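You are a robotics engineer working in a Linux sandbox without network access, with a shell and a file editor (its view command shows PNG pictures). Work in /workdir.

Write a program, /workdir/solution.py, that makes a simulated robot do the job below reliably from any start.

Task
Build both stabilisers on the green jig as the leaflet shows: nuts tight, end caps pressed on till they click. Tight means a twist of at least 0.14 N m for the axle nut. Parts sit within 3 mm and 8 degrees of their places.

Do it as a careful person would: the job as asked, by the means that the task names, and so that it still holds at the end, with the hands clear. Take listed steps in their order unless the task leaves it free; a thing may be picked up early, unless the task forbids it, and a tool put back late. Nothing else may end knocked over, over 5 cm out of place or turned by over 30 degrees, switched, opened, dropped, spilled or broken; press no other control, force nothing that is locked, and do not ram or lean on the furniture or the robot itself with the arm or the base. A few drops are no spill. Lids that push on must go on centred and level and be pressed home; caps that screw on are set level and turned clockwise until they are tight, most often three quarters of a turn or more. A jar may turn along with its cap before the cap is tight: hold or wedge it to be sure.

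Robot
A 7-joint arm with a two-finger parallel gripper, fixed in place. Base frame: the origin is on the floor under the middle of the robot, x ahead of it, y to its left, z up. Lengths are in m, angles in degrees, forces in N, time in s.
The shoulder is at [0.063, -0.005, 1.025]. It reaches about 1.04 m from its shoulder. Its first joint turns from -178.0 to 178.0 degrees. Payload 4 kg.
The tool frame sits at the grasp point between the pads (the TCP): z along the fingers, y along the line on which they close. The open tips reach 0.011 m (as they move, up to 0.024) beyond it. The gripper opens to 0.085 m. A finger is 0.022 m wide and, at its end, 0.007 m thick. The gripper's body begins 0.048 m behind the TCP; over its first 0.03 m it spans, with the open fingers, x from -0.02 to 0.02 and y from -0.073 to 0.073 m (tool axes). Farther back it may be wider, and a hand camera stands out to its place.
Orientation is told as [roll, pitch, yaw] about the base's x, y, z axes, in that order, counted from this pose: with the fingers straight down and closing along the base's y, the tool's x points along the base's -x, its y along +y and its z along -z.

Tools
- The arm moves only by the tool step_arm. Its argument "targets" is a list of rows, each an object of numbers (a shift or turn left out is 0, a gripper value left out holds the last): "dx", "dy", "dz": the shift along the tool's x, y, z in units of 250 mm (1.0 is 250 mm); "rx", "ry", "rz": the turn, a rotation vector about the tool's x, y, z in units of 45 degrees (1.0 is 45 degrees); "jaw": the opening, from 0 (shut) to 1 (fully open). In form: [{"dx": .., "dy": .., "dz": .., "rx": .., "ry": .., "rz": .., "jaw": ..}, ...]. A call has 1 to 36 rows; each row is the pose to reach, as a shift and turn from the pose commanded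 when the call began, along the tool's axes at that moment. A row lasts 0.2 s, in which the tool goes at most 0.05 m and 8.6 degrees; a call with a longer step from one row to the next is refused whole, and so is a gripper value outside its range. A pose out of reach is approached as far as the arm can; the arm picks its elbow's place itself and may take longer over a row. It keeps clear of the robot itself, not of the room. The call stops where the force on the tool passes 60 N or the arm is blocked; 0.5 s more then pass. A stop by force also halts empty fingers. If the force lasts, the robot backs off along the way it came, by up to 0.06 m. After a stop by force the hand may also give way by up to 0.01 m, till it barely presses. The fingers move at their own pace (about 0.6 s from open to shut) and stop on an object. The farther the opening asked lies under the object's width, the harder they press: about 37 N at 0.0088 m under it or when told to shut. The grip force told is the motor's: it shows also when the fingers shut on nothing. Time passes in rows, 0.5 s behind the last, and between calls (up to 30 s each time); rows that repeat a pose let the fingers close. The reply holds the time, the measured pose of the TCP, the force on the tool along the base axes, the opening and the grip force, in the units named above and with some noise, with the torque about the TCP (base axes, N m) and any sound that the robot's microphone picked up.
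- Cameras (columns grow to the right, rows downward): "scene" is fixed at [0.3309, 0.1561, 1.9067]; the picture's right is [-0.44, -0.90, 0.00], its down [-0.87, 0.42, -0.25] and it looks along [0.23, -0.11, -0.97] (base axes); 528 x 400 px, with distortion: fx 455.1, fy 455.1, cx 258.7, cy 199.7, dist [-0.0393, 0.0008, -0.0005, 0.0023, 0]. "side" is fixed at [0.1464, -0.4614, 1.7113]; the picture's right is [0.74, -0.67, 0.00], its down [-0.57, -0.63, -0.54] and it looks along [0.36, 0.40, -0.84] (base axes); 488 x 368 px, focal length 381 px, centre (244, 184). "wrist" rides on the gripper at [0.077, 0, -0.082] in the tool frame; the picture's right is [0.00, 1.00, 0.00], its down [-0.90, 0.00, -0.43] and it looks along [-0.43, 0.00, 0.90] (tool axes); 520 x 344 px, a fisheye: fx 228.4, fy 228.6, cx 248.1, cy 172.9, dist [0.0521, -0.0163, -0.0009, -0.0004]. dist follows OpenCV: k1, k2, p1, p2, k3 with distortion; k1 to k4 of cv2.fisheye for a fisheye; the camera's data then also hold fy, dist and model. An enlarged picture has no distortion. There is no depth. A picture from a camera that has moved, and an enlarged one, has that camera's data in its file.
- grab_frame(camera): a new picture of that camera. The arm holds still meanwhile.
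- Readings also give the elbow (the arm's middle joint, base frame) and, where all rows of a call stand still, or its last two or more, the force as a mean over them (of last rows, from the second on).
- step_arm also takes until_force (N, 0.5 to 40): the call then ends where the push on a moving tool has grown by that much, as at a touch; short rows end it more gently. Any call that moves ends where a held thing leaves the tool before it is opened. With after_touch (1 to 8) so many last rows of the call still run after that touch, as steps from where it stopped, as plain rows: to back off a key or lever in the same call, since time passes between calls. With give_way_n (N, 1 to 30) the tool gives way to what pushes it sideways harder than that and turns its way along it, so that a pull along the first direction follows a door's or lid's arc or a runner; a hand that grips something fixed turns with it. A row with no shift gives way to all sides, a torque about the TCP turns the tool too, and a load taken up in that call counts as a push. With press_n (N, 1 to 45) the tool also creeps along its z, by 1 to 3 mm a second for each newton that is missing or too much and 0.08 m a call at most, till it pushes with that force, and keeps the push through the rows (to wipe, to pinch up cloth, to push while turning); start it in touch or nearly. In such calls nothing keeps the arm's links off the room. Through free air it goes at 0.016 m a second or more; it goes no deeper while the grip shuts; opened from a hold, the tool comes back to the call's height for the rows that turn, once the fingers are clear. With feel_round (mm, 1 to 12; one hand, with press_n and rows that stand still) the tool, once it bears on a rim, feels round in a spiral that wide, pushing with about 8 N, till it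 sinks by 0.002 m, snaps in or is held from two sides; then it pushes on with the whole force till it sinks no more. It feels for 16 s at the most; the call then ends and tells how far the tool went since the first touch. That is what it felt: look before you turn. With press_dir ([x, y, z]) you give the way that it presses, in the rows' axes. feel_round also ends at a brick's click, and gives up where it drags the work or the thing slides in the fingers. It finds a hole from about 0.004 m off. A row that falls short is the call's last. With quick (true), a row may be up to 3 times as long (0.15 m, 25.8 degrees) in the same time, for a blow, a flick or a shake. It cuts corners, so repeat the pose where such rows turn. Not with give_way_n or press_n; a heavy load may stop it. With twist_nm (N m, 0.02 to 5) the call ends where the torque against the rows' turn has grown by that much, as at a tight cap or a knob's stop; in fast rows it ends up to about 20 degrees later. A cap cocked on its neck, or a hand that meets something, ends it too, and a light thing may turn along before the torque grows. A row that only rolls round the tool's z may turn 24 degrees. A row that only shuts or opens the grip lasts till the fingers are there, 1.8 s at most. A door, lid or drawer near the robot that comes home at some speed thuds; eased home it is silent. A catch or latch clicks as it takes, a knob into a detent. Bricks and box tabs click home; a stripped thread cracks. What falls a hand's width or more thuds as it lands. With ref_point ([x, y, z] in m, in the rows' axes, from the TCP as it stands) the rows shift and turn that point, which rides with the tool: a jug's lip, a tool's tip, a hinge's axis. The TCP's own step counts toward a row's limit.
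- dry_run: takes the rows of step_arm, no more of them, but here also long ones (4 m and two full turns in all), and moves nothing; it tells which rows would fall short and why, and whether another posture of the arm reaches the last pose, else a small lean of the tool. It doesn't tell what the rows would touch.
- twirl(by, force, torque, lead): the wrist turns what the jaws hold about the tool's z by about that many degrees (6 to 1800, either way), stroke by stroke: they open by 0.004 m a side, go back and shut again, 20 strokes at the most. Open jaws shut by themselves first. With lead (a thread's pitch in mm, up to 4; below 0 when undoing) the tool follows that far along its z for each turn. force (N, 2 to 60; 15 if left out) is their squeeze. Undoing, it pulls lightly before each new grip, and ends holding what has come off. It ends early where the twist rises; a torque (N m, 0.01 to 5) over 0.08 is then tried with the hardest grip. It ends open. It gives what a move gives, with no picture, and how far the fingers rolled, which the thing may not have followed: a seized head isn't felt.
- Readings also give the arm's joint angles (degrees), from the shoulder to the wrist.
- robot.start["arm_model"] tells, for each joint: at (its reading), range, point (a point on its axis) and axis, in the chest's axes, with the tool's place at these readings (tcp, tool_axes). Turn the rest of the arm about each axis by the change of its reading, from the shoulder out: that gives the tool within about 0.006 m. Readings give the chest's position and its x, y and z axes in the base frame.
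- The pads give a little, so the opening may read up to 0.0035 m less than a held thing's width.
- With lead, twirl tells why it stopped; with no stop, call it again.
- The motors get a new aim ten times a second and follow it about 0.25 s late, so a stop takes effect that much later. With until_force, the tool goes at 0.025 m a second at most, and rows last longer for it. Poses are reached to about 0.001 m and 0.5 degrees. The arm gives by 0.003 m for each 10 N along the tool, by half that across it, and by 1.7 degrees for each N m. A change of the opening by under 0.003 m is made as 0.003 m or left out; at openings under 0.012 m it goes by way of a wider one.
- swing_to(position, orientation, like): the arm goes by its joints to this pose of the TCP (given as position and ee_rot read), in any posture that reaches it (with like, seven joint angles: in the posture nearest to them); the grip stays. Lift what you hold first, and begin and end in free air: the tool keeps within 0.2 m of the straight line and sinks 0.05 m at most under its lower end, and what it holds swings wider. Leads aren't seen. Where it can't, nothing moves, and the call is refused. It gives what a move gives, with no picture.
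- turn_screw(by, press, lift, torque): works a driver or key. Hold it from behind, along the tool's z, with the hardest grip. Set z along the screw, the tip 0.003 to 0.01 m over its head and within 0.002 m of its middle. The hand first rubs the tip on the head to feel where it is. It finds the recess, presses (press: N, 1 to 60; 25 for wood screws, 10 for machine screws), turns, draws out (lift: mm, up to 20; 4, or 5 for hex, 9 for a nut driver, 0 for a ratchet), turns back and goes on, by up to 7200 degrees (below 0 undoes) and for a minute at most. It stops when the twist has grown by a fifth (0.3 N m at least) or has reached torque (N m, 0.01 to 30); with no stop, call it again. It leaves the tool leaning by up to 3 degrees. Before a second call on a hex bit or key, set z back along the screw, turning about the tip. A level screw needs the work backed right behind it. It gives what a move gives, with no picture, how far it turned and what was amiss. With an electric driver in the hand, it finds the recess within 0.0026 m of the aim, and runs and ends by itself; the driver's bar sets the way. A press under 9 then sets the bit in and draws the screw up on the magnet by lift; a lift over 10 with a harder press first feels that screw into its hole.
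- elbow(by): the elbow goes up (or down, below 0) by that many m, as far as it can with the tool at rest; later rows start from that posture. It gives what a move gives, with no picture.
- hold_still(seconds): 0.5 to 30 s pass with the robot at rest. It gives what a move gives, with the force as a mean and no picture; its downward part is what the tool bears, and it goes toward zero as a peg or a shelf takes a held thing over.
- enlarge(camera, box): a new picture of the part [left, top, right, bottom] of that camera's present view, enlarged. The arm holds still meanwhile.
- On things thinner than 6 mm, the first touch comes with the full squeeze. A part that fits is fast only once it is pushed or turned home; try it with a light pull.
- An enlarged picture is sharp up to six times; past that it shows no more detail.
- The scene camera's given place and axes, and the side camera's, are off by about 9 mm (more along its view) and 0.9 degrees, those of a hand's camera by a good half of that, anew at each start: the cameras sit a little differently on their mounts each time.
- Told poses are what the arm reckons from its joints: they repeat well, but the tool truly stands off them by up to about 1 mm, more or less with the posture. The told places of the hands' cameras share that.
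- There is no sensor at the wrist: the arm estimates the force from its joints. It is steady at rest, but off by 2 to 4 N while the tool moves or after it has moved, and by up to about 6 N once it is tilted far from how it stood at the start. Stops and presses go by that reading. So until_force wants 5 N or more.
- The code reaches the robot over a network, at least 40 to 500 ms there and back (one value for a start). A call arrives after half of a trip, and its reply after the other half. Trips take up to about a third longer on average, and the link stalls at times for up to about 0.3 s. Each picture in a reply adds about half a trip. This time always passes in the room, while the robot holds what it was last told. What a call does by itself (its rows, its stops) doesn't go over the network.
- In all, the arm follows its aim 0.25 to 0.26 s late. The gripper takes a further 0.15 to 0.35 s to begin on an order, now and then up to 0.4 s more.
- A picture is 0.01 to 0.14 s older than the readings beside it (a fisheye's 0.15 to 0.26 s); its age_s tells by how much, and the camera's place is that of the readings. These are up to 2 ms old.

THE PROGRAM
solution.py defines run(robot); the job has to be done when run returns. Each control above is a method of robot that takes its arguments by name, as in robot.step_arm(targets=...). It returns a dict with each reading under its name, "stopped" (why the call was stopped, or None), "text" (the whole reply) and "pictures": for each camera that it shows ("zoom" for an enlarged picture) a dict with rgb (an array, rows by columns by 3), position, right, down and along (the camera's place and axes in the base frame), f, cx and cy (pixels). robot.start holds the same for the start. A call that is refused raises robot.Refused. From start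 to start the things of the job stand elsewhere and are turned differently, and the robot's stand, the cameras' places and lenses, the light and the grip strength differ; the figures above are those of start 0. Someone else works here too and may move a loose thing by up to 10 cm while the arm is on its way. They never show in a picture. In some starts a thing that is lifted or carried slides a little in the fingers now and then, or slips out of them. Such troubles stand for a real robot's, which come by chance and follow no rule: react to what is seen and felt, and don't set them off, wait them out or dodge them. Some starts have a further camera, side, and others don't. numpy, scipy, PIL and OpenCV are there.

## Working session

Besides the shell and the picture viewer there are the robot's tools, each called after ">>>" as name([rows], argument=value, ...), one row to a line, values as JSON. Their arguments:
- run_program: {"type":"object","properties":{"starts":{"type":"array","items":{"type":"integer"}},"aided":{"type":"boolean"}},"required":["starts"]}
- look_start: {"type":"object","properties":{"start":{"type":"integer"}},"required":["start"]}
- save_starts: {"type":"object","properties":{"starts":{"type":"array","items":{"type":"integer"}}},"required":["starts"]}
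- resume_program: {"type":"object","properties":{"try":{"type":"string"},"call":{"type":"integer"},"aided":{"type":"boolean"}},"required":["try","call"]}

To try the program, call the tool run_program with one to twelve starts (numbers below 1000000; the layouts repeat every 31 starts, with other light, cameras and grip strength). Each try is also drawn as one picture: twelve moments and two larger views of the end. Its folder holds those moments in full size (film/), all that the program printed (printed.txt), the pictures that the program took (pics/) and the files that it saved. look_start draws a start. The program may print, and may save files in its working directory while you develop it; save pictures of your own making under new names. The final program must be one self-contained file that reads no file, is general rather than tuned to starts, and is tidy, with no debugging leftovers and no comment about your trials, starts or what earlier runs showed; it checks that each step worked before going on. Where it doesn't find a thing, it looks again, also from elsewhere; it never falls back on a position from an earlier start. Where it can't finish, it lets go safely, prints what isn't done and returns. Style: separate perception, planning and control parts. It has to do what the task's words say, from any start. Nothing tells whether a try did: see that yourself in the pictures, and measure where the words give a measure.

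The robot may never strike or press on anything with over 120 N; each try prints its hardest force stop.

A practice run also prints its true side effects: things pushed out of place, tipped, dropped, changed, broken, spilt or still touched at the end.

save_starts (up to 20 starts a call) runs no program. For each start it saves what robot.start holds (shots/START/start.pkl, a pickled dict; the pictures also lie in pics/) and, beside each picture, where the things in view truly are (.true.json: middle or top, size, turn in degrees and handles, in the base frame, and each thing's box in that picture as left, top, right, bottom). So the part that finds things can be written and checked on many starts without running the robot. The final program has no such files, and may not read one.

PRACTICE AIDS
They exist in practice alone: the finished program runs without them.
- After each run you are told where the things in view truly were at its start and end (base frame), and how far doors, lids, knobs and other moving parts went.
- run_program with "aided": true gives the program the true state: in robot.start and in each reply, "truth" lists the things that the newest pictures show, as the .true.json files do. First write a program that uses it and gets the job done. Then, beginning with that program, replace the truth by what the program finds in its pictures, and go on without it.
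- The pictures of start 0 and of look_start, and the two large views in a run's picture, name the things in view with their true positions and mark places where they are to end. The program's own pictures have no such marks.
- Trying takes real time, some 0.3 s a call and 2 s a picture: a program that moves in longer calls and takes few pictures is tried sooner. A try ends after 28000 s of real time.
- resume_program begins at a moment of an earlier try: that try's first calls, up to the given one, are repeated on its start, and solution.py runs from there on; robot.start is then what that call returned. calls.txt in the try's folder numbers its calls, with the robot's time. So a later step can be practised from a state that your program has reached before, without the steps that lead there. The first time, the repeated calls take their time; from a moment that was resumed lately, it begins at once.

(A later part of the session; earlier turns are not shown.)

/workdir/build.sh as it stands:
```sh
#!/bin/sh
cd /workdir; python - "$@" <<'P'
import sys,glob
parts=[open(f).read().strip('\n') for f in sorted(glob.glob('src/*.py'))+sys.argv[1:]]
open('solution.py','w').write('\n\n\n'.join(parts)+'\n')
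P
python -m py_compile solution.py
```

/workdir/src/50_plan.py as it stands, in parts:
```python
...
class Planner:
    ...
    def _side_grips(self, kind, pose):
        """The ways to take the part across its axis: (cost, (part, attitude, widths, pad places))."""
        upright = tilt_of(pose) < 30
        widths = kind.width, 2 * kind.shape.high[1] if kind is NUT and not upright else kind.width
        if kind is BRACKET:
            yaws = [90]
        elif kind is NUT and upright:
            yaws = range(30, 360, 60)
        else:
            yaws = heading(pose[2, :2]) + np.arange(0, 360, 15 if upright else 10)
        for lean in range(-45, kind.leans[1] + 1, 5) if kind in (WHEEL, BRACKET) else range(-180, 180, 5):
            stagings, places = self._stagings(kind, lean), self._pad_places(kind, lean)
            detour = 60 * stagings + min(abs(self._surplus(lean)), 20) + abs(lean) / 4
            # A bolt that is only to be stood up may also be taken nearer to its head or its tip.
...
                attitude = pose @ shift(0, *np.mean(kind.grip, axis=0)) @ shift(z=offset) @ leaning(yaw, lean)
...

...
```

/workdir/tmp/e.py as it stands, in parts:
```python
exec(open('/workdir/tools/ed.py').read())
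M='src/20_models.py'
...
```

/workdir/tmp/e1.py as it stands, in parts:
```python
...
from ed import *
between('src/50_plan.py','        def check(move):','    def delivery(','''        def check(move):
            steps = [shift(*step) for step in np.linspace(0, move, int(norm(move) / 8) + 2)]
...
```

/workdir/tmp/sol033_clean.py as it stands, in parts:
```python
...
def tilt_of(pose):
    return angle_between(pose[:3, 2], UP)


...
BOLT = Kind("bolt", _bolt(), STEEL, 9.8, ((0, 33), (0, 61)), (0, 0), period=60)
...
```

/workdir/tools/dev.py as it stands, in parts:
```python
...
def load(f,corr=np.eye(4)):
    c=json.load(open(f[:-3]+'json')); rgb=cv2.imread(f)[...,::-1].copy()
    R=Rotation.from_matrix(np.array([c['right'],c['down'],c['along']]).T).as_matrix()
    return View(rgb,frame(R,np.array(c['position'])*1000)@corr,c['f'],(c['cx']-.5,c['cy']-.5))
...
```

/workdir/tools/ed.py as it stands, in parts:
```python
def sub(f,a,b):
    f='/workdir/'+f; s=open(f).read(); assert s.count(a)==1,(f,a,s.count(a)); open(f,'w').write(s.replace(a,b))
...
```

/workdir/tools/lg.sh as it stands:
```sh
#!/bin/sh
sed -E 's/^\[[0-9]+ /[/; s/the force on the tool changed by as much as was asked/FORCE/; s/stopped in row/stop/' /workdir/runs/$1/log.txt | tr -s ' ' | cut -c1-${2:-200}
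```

```bash
cd /workdir; ./build.sh; n=$(ls runs | tail -1 | cut -c1-3); for r in runs/${n}_*; do echo == $r; tools/lg.sh $(basename $r) 200 | sed -n '/FIT/,$p' | grep -vE " head |found|socket| tip "; done
```

```text
== runs/038_start27
[t64 c56 v23] FIT bolt left
[t102 c62 v25] pinpoint bolt 0.48/t55@-441,14 z -12.12 [-1.1 1.1 6. ]
[t122 c67 v25] picked lean -64.96 [-24.2 0. 32.6] op 9.60 27.10 [ 45.7 65.3 -9.2 41.3 11.2 61. -50.3]
[t128 c70 v26] held bolt 0.57 [-0.1 -0. 0.7 0. 0.1 0.1]
[t142 c73 v27] ease True short [-1.1 -0.3 2. ] tips [[-377.0, -59.0, 8.0], [-385.0, -65.0, 27.0]] [0.6 0.4 1.1]
[t142 c73 v27] let go at [-378. -59.9 -8. ] tilt 2.62 [0.6 0.4 1.1]
[t144 c75 v27] set down bolt 1.00@-380,-60
[t148 c76 v27] said: out of reach, approached as far as the arm can: row 1 [ 1.5 0.4 -0.8] op 24.10
[t148 c76 v27] elbow [ 10.4 84.3 -55.6 38.1 -5.2 80.8 102.9] [ 21.1 76.2 -7.8 39.4 -51. 89.3 118.4]
[t156 c82 v29] pinpoint bolt 0.69@-377,-59 z -8.86 [ 1. -2.7 1.1]
[t166 c87 v29] picked lean -0.05 [ 0.4 -0. 57.4] op 9.60 26.70 [ 58.5 62.2 32.7 45.9 -29.3 78. 9.4]
[t171 c90 v30] held bolt 0.47 [-0.1 0. 0.2 -0. -0.2 0. ]
[t178 c95 v31] enter True [ 0. 0.1 -3.8] [ 0.2 1.2 -0.1]
[t179 c96 v31] let go at [-71.8 -48.5 1.6] tilt 0.20 [-0.1 1.1 0.7]
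[t185 c101 v32] onbolt bolt 0.77 [-0.7 0.1 -1. -0.1 -0.1 0. ]
[t185 c101 v32] GIVEUP short run
[t186 c102 v32] END
== runs/038_start44
[t70 c56 v23] FIT bolt left
[t109 c62 v25] pinpoint bolt 0.52/t98@-348,-257 z -9.83 [-0.5 -0.3 -1.5]
[t109 c62 v25] pinpoint bolt 0.53/t98@-348,-257 z -9.61 [ 0.2 0.2 -0. ]
[t135 c68 v25] picked lean -65.25 [-23.7 0. 37. ] op 9.60 38.10 [103.1 50.3 -13.6 91.2 58.1 55.1 69.7]
[t142 c71 v26] held bolt 0.65 [-0.9 0.1 0.1 0.1 -0.2 0.1]
[t148 c73 v27] said: out of reach, approached as far as the arm can: row 1 [ 0.1 -2. -0.6] op 9.60
[t148 c73 v27] elbow [ 47.5 79.1 -51.6 54.5 -11.9 66. 104.2] [ 59.1 70.5 -15.2 55.3 -48.6 75.6 121.2]
[t152 c75 v27] ease True short [-0.1 -0.3 1.3] tips [[-414.0, -156.0, 9.0], [-422.0, -162.0, 29.0]] [ 0. -0.8 3.2]
[t152 c75 v27] let go at [-418.1 -158.5 -8.6] tilt 3.25 [ 0. -0.8 3.2]
[t155 c77 v27] set down bolt 1.00@-419,-160
[t164 c83 v29] pinpoint bolt 0.72@-417,-159 z -8.89 [ 2.4 -1.2 1.1]
[t176 c89 v29] picked lean 0.08 [ 0.4 -0. 57.4] op 9.60 37.30 [ 98.8 60.8 23.9 46.2 -21.4 76.3 17. ]
[t181 c92 v30] held bolt 0.48 [-0.2 0.2 0. -0.1 0.2 -0. ]
[t188 c97 v31] enter True [-0.1 0.1 -4.6] [-0.1 -0.7 -1. ]
[t189 c98 v31] let go at [-71.8 -48.2 1.5] tilt 0.22 [-0.5 -0.8 1.5]
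[t195 c103 v32] onbolt bolt 0.77 [ 0.1 -0.1 -0.2 0.1 -0.1 0. ]
[t195 c103 v32] GIVEUP short run
[t196 c104 v32] END
== runs/038_start46
[t88 c59 v24] FIT bolt left
[t129 c65 v26] pinpoint bolt 0.57/t59@-415,6 z -14.92 [-0.1 -0.2 0.7]
[t129 c65 v26] pinpoint bolt 0.57/t59@-415,6 z -14.92 [-0. -0.1 -0.4]
[t148 c68 v26] ease True short [-0.3 -1.1 -0.4] tips [[-411.0, -5.0, -1.0], [-417.0, 14.0, 7.0]] [ 0.7 -0.4 -0.8]
[t151 c70 v26] picked lean -79.90 [-40.5 0. 27.8] op 9.50 31.70 [ 85.3 64.4 -0.5 44.3 10.7 52. -28.3]
[t159 c73 v27] held bolt 0.59 [ 0.6 0.5 -0.2 -0. 0.2 -0.1]
[t167 c76 v28] let go at [-303.4 -3.6 -10.3] tilt 89.70 [-1.6 0. -0.7]
[t170 c78 v28] set down bolt 1.00/t98@-260,0
[t181 c84 v30] pinpoint bolt 0.54/t95@-258,1 z -9.55 [ 2.5 -0.1 -1.9]
[t181 c84 v30] pinpoint bolt 0.51/t96@-258,1 z -9.32 [-2.2 -2. -1.1]
[t204 c89 v30] picked lean -64.82 [-16. -0. 32.6] op 9.50 31.50 [ 58.6 75.5 -6.8 26.9 -24.9 82.3 -98.5]
[t222 c93 v31] held bolt 0.69 [-0.8 0.6 0.7 -0.2 -0.4 -0.3]
[t234 c95 v32] said: out of reach, approached as far as the arm can: row 1 [ 2.5 -1.1 -1.4] op 9.50
[t234 c95 v32] elbow [ -14.5 83. 51. 38.9 -106.7 106. 120.1] [-23.5 78.3 14.9 38.1 -73.1 92.6 120.3]
[t240 c97 v32] ease True short [0.2 0.9 1.4] tips [[406.0, -224.0, -11.0], [397.0, -218.0, 8.0]] [ 1.7 -0.7 3.2]
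[t240 c97 v32] let go at [ 401.5 -220.6 -20.6] tilt 3.17 [ 1.7 -0.7 3.2]
[t243 c99 v32] set down bolt 1.00@400,-219
[t255 c103 v33] said: out of reach, approached as far as the arm can: row 1 [-0.4 0.1 -1. ] op 85.30
[t255 c103 v33] elbow [ 42.1 51. 72.4 83.2 -48.9 81. -27.2] [ 12. 34.9 9.7 81.7 -6.2 64. -60. ]
[t259 c106 v34] pinpoint bolt 0.71@404,-218 z -21.16 [ 4. -2.4 0.8]
[t271 c111 v34] picked lean -0.11 [ 0.3 0. 57.4] op 9.50 31.60 [ 0.9 43. -6.8 86. 6.1 51.2 0.8]
[t278 c114 v35] held bolt 0.57 [-0.5 0.4 -0. 0. 0.1 0. ]
[t287 c119 v36] enter True [ 0.1 0.3 -4.6] [-1. -0.9 -0.8]
[t288 c120 v36] let go at [-72.4 -47.5 1.5] tilt 0.14 [-1.6 -0.7 0.8]
[t295 c125 v37] onbolt bolt 0.72 [ 0.2 -0.2 0.2 -0. -0.1 0. ]
[t295 c125 v37] GIVEUP short run
[t297 c126 v37] END
== runs/038_start54
[t69 c56 v23] FIT bolt left
[t106 c62 v25] pinpoint bolt 0.51/t94@-250,26 z -9.78 [ 0.7 -1.6 0.2]
[t106 c62 v25] pinpoint bolt 0.52/t95@-250,26 z -9.75 [0.2 0.1 0.6]
[t129 c67 v25] picked lean -100.08 [-46.7 -0. 11.3] op 9.60 36.50 [ 71.7 68.1 0.4 35.8 2. 71.2 -22.5]
[t144 c70 v26] held bolt 0.47 [-0.4 -0.2 0.1 0. -0.8 -0. ]
[t159 c73 v27] let go at [-139.6 -158.4 -10.6] tilt 90.08 [-0.8 -0.7 -0.7]
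[t162 c75 v27] set down bolt 1.00/t98@-100,-140
[t172 c81 v29] pinpoint bolt 0.55/t95@-98,-139 z -9.42 [ 0.9 -0.6 -1.9]
[t172 c81 v29] pinpoint bolt 0.55/t95@-99,-139 z -9.56 [ 0. -0.1 0. ]
[t195 c86 v29] said: stop 4: the held thing left the tool; the commanded pose is now the measured one [ 1.1 -0.3 0.5] op 0.00
[t195 c86 v29] MISHAP the bolt slipped out of the fingers
[t195 c86 v29] FIT bolt left
[t217 c96 v33] pinpoint bolt 0.55/t95@-93,-138 z -9.53 [-1.2 -3.1 -0.6]
[t217 c96 v33] pinpoint bolt 0.55/t95@-93,-138 z -9.53 [-0. -0. 0.5]
[t240 c101 v33] picked lean -65.14 [-37.1 0. 38.7] op 9.60 36.30 [ 46.1 51.3 0.2 83.6 -31.2 61.7 -47.7]
[t248 c104 v34] held bolt 0.62 [-0.2 -0.5 0. 0. -0. 0. ]
[t253 c106 v35] said: out of reach, approached as far as the arm can: row 1 [ 0. -1. -0.3] op 9.60
[t253 c106 v35] elbow [ 7.1 74.6 -53.1 74.7 -6.4 70.3 113.2] [ 23.2 63. -15.4 75.8 -39.6 80.4 137.2]
[t258 c108 v35] ease True short [0.6 0.3 1.3] tips [[-77.0, -138.0, 9.0], [-87.0, -142.0, 29.0]] [ 1.7 -0.1 2.1]
[t258 c108 v35] let go at [ -77.5 -138.3 -20.8] tilt 3.28 [ 1.7 -0.1 2.1]
[t262 c110 v35] set down bolt 1.00@-80,-140
[t273 c116 v37] pinpoint bolt 0.73@-77,-138 z -20.85 [ 2.6 -0.4 1.2]
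[t284 c121 v37] picked lean 0.05 [ 0.5 0. 57.5] op 9.60 36.90 [ 76.2 41.5 24.7 92.5 -20.9 50.8 20.2]
[t287 c124 v38] held bolt 0.58 [-0.4 -0.2 0.4 -0.1 0.3 0. ]
[t294 c129 v39] enter True [-0.2 -0.3 -4. ] [ 0. -0.8 -1. ]
[t295 c130 v39] let go at [-72. -48.3 1.4] tilt 0.18 [ 0.3 -1.4 -0.4]
[t300 c135 v40] onbolt bolt 0.78 [ 0. 0.1 -0.7 0.2 -0.1 0. ]
[t300 c135 v40] GIVEUP short run
[t302 c136 v40] END
== runs/038_start58
[t62 c56 v23] FIT bolt left
[t100 c62 v25] pinpoint bolt 0.56/t55@-442,13 z -13.57 [-0.2 -0.7 -0.1]
[t100 c62 v25] pinpoint bolt 0.55/t55@-442,13 z -13.57 [-2.2 0.1 -0.5]
[t123 c67 v25] picked lean -64.87 [-24.2 0. 32.7] op 9.50 38.40 [ 48.2 65.3 -1. 40.6 2.5 61.4 -46.9]
[t129 c70 v26] held bolt 0.68 [-0.1 -0.1 -0.6 0.1 0. 0.1]
[t142 c73 v27] ease True short [-0.2 0.2 1.4] tips [[-398.0, -59.0, 7.0], [-407.0, -63.0, 26.0]] [ 0. -1.8 4.1]
[t142 c73 v27] let go at [-398.3 -59.6 -8.6] tilt 2.64 [ 0. -1.8 4.1]
[t144 c75 v27] set down bolt 1.00@-399,-60
[t148 c76 v27] said: out of reach, approached as far as the arm can: row 1 [ 1.4 -1. 1.9] op 23.50
[t148 c76 v27] elbow [ 3.4 78.6 -55.1 61.5 -10. 54. 99.8] [ 18.1 67.6 -13.6 62.4 -55.3 67.3 122.7]
[t158 c82 v29] pinpoint bolt 0.69@-398,-58 z -8.38 [ 1.7 -2. 1.6]
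[t166 c86 v29] ease True short [-0.9 -0.8 0.1] tips [[-390.0, -67.0, 26.0], [-405.0, -51.0, 26.0]] [ 2.2 -2.6 0.7]
[t169 c88 v29] picked lean -0.02 [ 0.5 -0. 58.1] op 9.50 38.20 [ 57. 64.8 29.3 38.3 -26.7 81.2 4.2]
[t174 c91 v30] held bolt 0.52 [-0.9 -0.3 0.8 0.2 0.4 0. ]
[t187 c97 v31] wiggle (0.5, 0.8) 3 dz -3.60 [-1. -2.3 -0.5]
[t187 c97 v31] enter True [ 0.1 -0.3 -4.8] [-1. -2.3 -0.5]
[t188 c98 v31] let go at [-71.6 -48.4 1.2] tilt 0.22 [-0.4 -2. 0.4]
[t193 c103 v32] onbolt bolt 0.74 [ 0.6 -0. 1.4 -0. -0. 0. ]
[t193 c103 v32] GIVEUP short run
[t194 c104 v32] END
== runs/038_start60
[t76 c56 v23] FIT bolt left
[t114 c62 v25] pinpoint bolt 0.53/t96@-393,-243 z -9.86 [ 0.1 -0.3 0.1]
[t114 c62 v25] pinpoint bolt 0.53/t96@-393,-243 z -9.86 [ 0.4 0.3 -0.1]
[t138 c67 v25] picked lean -64.91 [-42.6 -0. 43.7] op 9.60 21.70 [100.1 49. -17.5 94.2 66. 46. 63. ]
[t146 c70 v26] held bolt 0.70 [-0.2 0.3 5.2 -0. 4.2 -0.1]
[t153 c73 v27] let go at [-140.5 -140.5 -22.6] tilt 0.09 [-0.7 0.9 0.2]
[t156 c75 v27] set down bolt 1.00@-139,-140
[t167 c81 v29] pinpoint bolt 0.72@-139,-141 z -21.59 [-1.1 -1.3 0.4]
[t178 c86 v29] picked lean -0.40 [ 0.1 0. 57.7] op 9.60 21.80 [66.1 41.7 -2.7 88.4 2.8 49.6 -1.3]
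[t182 c89 v30] held bolt 0.54 [ 0.2 -0.1 -0.5 0.1 0.3 -0. ]
[t189 c94 v31] enter True [ 0.2 0. -4.8] [-1.4 0.2 0.8]
[t190 c95 v31] let go at [-72. -47.5 1.4] tilt 0.06 [-1.1 0.6 0.4]
[t196 c100 v32] onbolt bolt 0.76 [-0. 0. -0.3 -0. -0.1 0. ]
[t196 c100 v32] GIVEUP short run
[t197 c101 v32] END
== runs/038_start89
[t66 c56 v23] FIT bolt left
[t103 c62 v25] pinpoint bolt 0.57/t56@-441,15 z -13.52 [-0.2 -0.2 0. ]
[t103 c62 v25] pinpoint bolt 0.56/t55@-441,15 z -12.58 [-2. -0. 0.1]
[t130 c67 v25] picked lean -65.11 [-23.9 0. 32.7] op 9.70 22.20 [ 48.2 65.3 -1.2 40.5 2.9 61.6 -47. ]
[t136 c70 v26] held bolt 0.71 [ 0.3 -0.4 -0.6 0. 0.2 0. ]
[t148 c73 v27] ease True short [-1.1 0.1 1.9] tips [[-398.0, -59.0, 7.0], [-407.0, -64.0, 26.0]] [-4.3 1.8 0.2]
[t148 c73 v27] let go at [-398.2 -60.1 -8.2] tilt 2.87 [-4.3 1.8 0.2]
[t151 c75 v27] set down bolt 1.00@-400,-60
[t155 c76 v27] said: out of reach, approached as far as the arm can: row 1 [-1.4 1.4 -0.8] op 24.00
[t155 c76 v27] elbow [ 4.9 79.3 -54.9 57.9 -9. 58.5 100.1] [ 16.8 69.6 -18.2 58.5 -48.5 68.7 119.7]
[t162 c82 v29] pinpoint bolt 0.72@-398,-60 z -9.04 [-0.2 -1.6 1. ]
[t172 c87 v29] picked lean -0.14 [ 0.5 -0. 58.3] op 9.70 21.90 [ 56. 63.7 23. 39.3 -20.5 79.6 1.4]
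[t177 c90 v30] held bolt 0.59 [-0.4 -0.4 -0.1 0.1 0.3 -0. ]
[t184 c95 v31] enter True [-0.2 0.1 -4.8] [-0.6 1.4 -2.1]
[t185 c96 v31] let go at [-71.9 -47.9 1.3] tilt 0.04 [-2.4 -0.2 -0.3]
[t191 c101 v32] onbolt bolt 0.76 [-0.5 -0.7 -1.4 -0. -0.2 -0. ]
[t191 c101 v32] GIVEUP short run
[t192 c102 v32] END
```

```bash
cd /workdir; python - <<'P'
exec(open('/workdir/tools/ed.py').read())
sub('src/50_plan.py',"""            # A bolt that is only to be stood up may also be taken nearer to its head or its tip.
            for yaw, offset in itertools.product(yaws, (0, -14, 14) if kind is BOLT and stagings else (0,)):
""","""            for yaw, offset in itertools.product(yaws, offsets if stagings else (0,)):
""")
sub('src/50_plan.py',"""        for lean in range(-45, kind.leans[1] + 1, 5) if kind in""","""        # To be stood up, a leaning bolt may be taken nearer to one end, clear of what it leans on.
        offsets = (0, -14, 14) if kind is BOLT and 10 < tilt_of(pose) < 80 else (0,)
        for lean in range(-45, kind.leans[1] + 1, 5) if kind in""")
P
awk 'length>120' src/*.py; export OMP_NUM_THREADS=1 OPENBLAS_NUM_THREADS=1; python tmp/reg.py /workdir/src tmp/r_new.pkl; python - <<'P'
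import pickle
a,b=(pickle.load(open(f'/workdir/tmp/r_{n}.pkl','rb')) for n in('old','new'))
print(len(b))
for k in b:
    if a[k]!=b[k] and '27' not in k[0]: print(k,a[k][:2],'\n    ',a[k][2:],'\n    ',b[k][2:])
P
./build.sh; cp solution.py tmp/sol039_clean.py; diff tmp/sol033_clean.py solution.py
```

```text
19
('032_start62015', 26, 'bolt', 0) ([-415.0, 7.0, 10.0], 58) 
     ((-75, 107, [4.0, 0.0, 46.0], 26), ([-280.0, 0.0, -11.0], 98)) 
     ((-75, 107, [3.0, 0.0, 40.0], 26), ([-280.0, 0.0, -11.0], 98))
('034_start29', 25, 'bolt', 0) ([-393.0, -243.0, -15.0], 97) 
     ((-65, -90, [-0.0, -0.0, 47.0], 26), ([-260.0, -220.0, 22.0], 0)) 
     ((-65, -90, [-0.0, -0.0, 47.0], 26), ([-140.0, -140.0, 22.0], 0))
('034_start29', 25, 'bolt', 1) ([-393.0, -243.0, -14.0], 96) 
     ((-65, -90, [1.0, 0.0, 47.0], 26), ([-400.0, -160.0, 34.0], 0)) 
     ((-65, -90, [1.0, 0.0, 47.0], 26), ([-140.0, -140.0, 22.0], 0))
364c364
<                   block(-135, -45, 10, 12, 12), block(-135, 58, 10, 6, 72)], step=2.5)
---
>                   block(-135, -50, 10, 20, 12), block(-135, 58, 10, 6, 72)], step=2.5)
1299a1300,1301
>         # To be stood up, a leaning bolt may be taken nearer to one end, clear of what it leans on.
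>         offsets = (0, -14, 14) if kind is BOLT and 10 < tilt_of(pose) < 80 else (0,)
1301,1305c1303,1307
<             detour = 60 * self._stagings(kind, lean) + min(abs(self._surplus(lean)), 20) + abs(lean) / 4
<             places = self._pad_places(kind, lean)
<             for yaw in yaws:
<                 attitude = pose @ shift(0, *np.mean(kind.grip, axis=0)) @ leaning(yaw, lean)
<                 yield detour + self._effort(attitude), (pose, attitude, widths, places)
---
>             stagings, places = self._stagings(kind, lean), self._pad_places(kind, lean)
>             detour = 60 * stagings + min(abs(self._surplus(lean)), 20) + abs(lean) / 4
>             for yaw, offset in itertools.product(yaws, offsets if stagings else (0,)):
>                 attitude = pose @ shift(0, *np.mean(kind.grip, axis=0)) @ shift(z=offset) @ leaning(yaw, lean)
>                 yield detour + 11 * bool(offset) + self._effort(attitude), (pose, attitude, widths, places)
1328c1330,1331
<             return 40 * np.sqrt(np.mean(points[:, 2] < clutter.heights(points, 8))) + 30 * nearness
---
>             buried = points[:, 2] < clutter.heights(points, 12)
>             return 10 * buried.any() + 40 * np.sqrt(buried.mean()) + 30 * nearness
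1434,1435d1436
<         tools = [shift(*spot) @ turn("z", yaw) @ shift(*-foot) @ attitude
<                  for spot in self._free_spots(terrain) for yaw in range(0, 360, 20)]
1437,1438c1438,1443
<         options = [(self._strain(tool) + norm(tool[:2, 3] - ends, axis=1).sum() / 60, tool) for tool in tools]
<         spent = list(self.layings)
---
>         options, spent = [], list(self.layings)
>         for spot in self._free_spots(terrain):
>             outboard = max(self.LANE - placed(inverse(self.scene.jig), spot)[1], 0)
>             charge = norm(spot[:2] - ends, axis=1).sum() / 60 + outboard / 10
>             tools = [shift(*spot) @ turn("z", yaw) @ shift(*-foot) @ attitude for yaw in range(0, 360, 20)]
>             options += [(charge + self._strain(tool), tool) for tool in tools]
```

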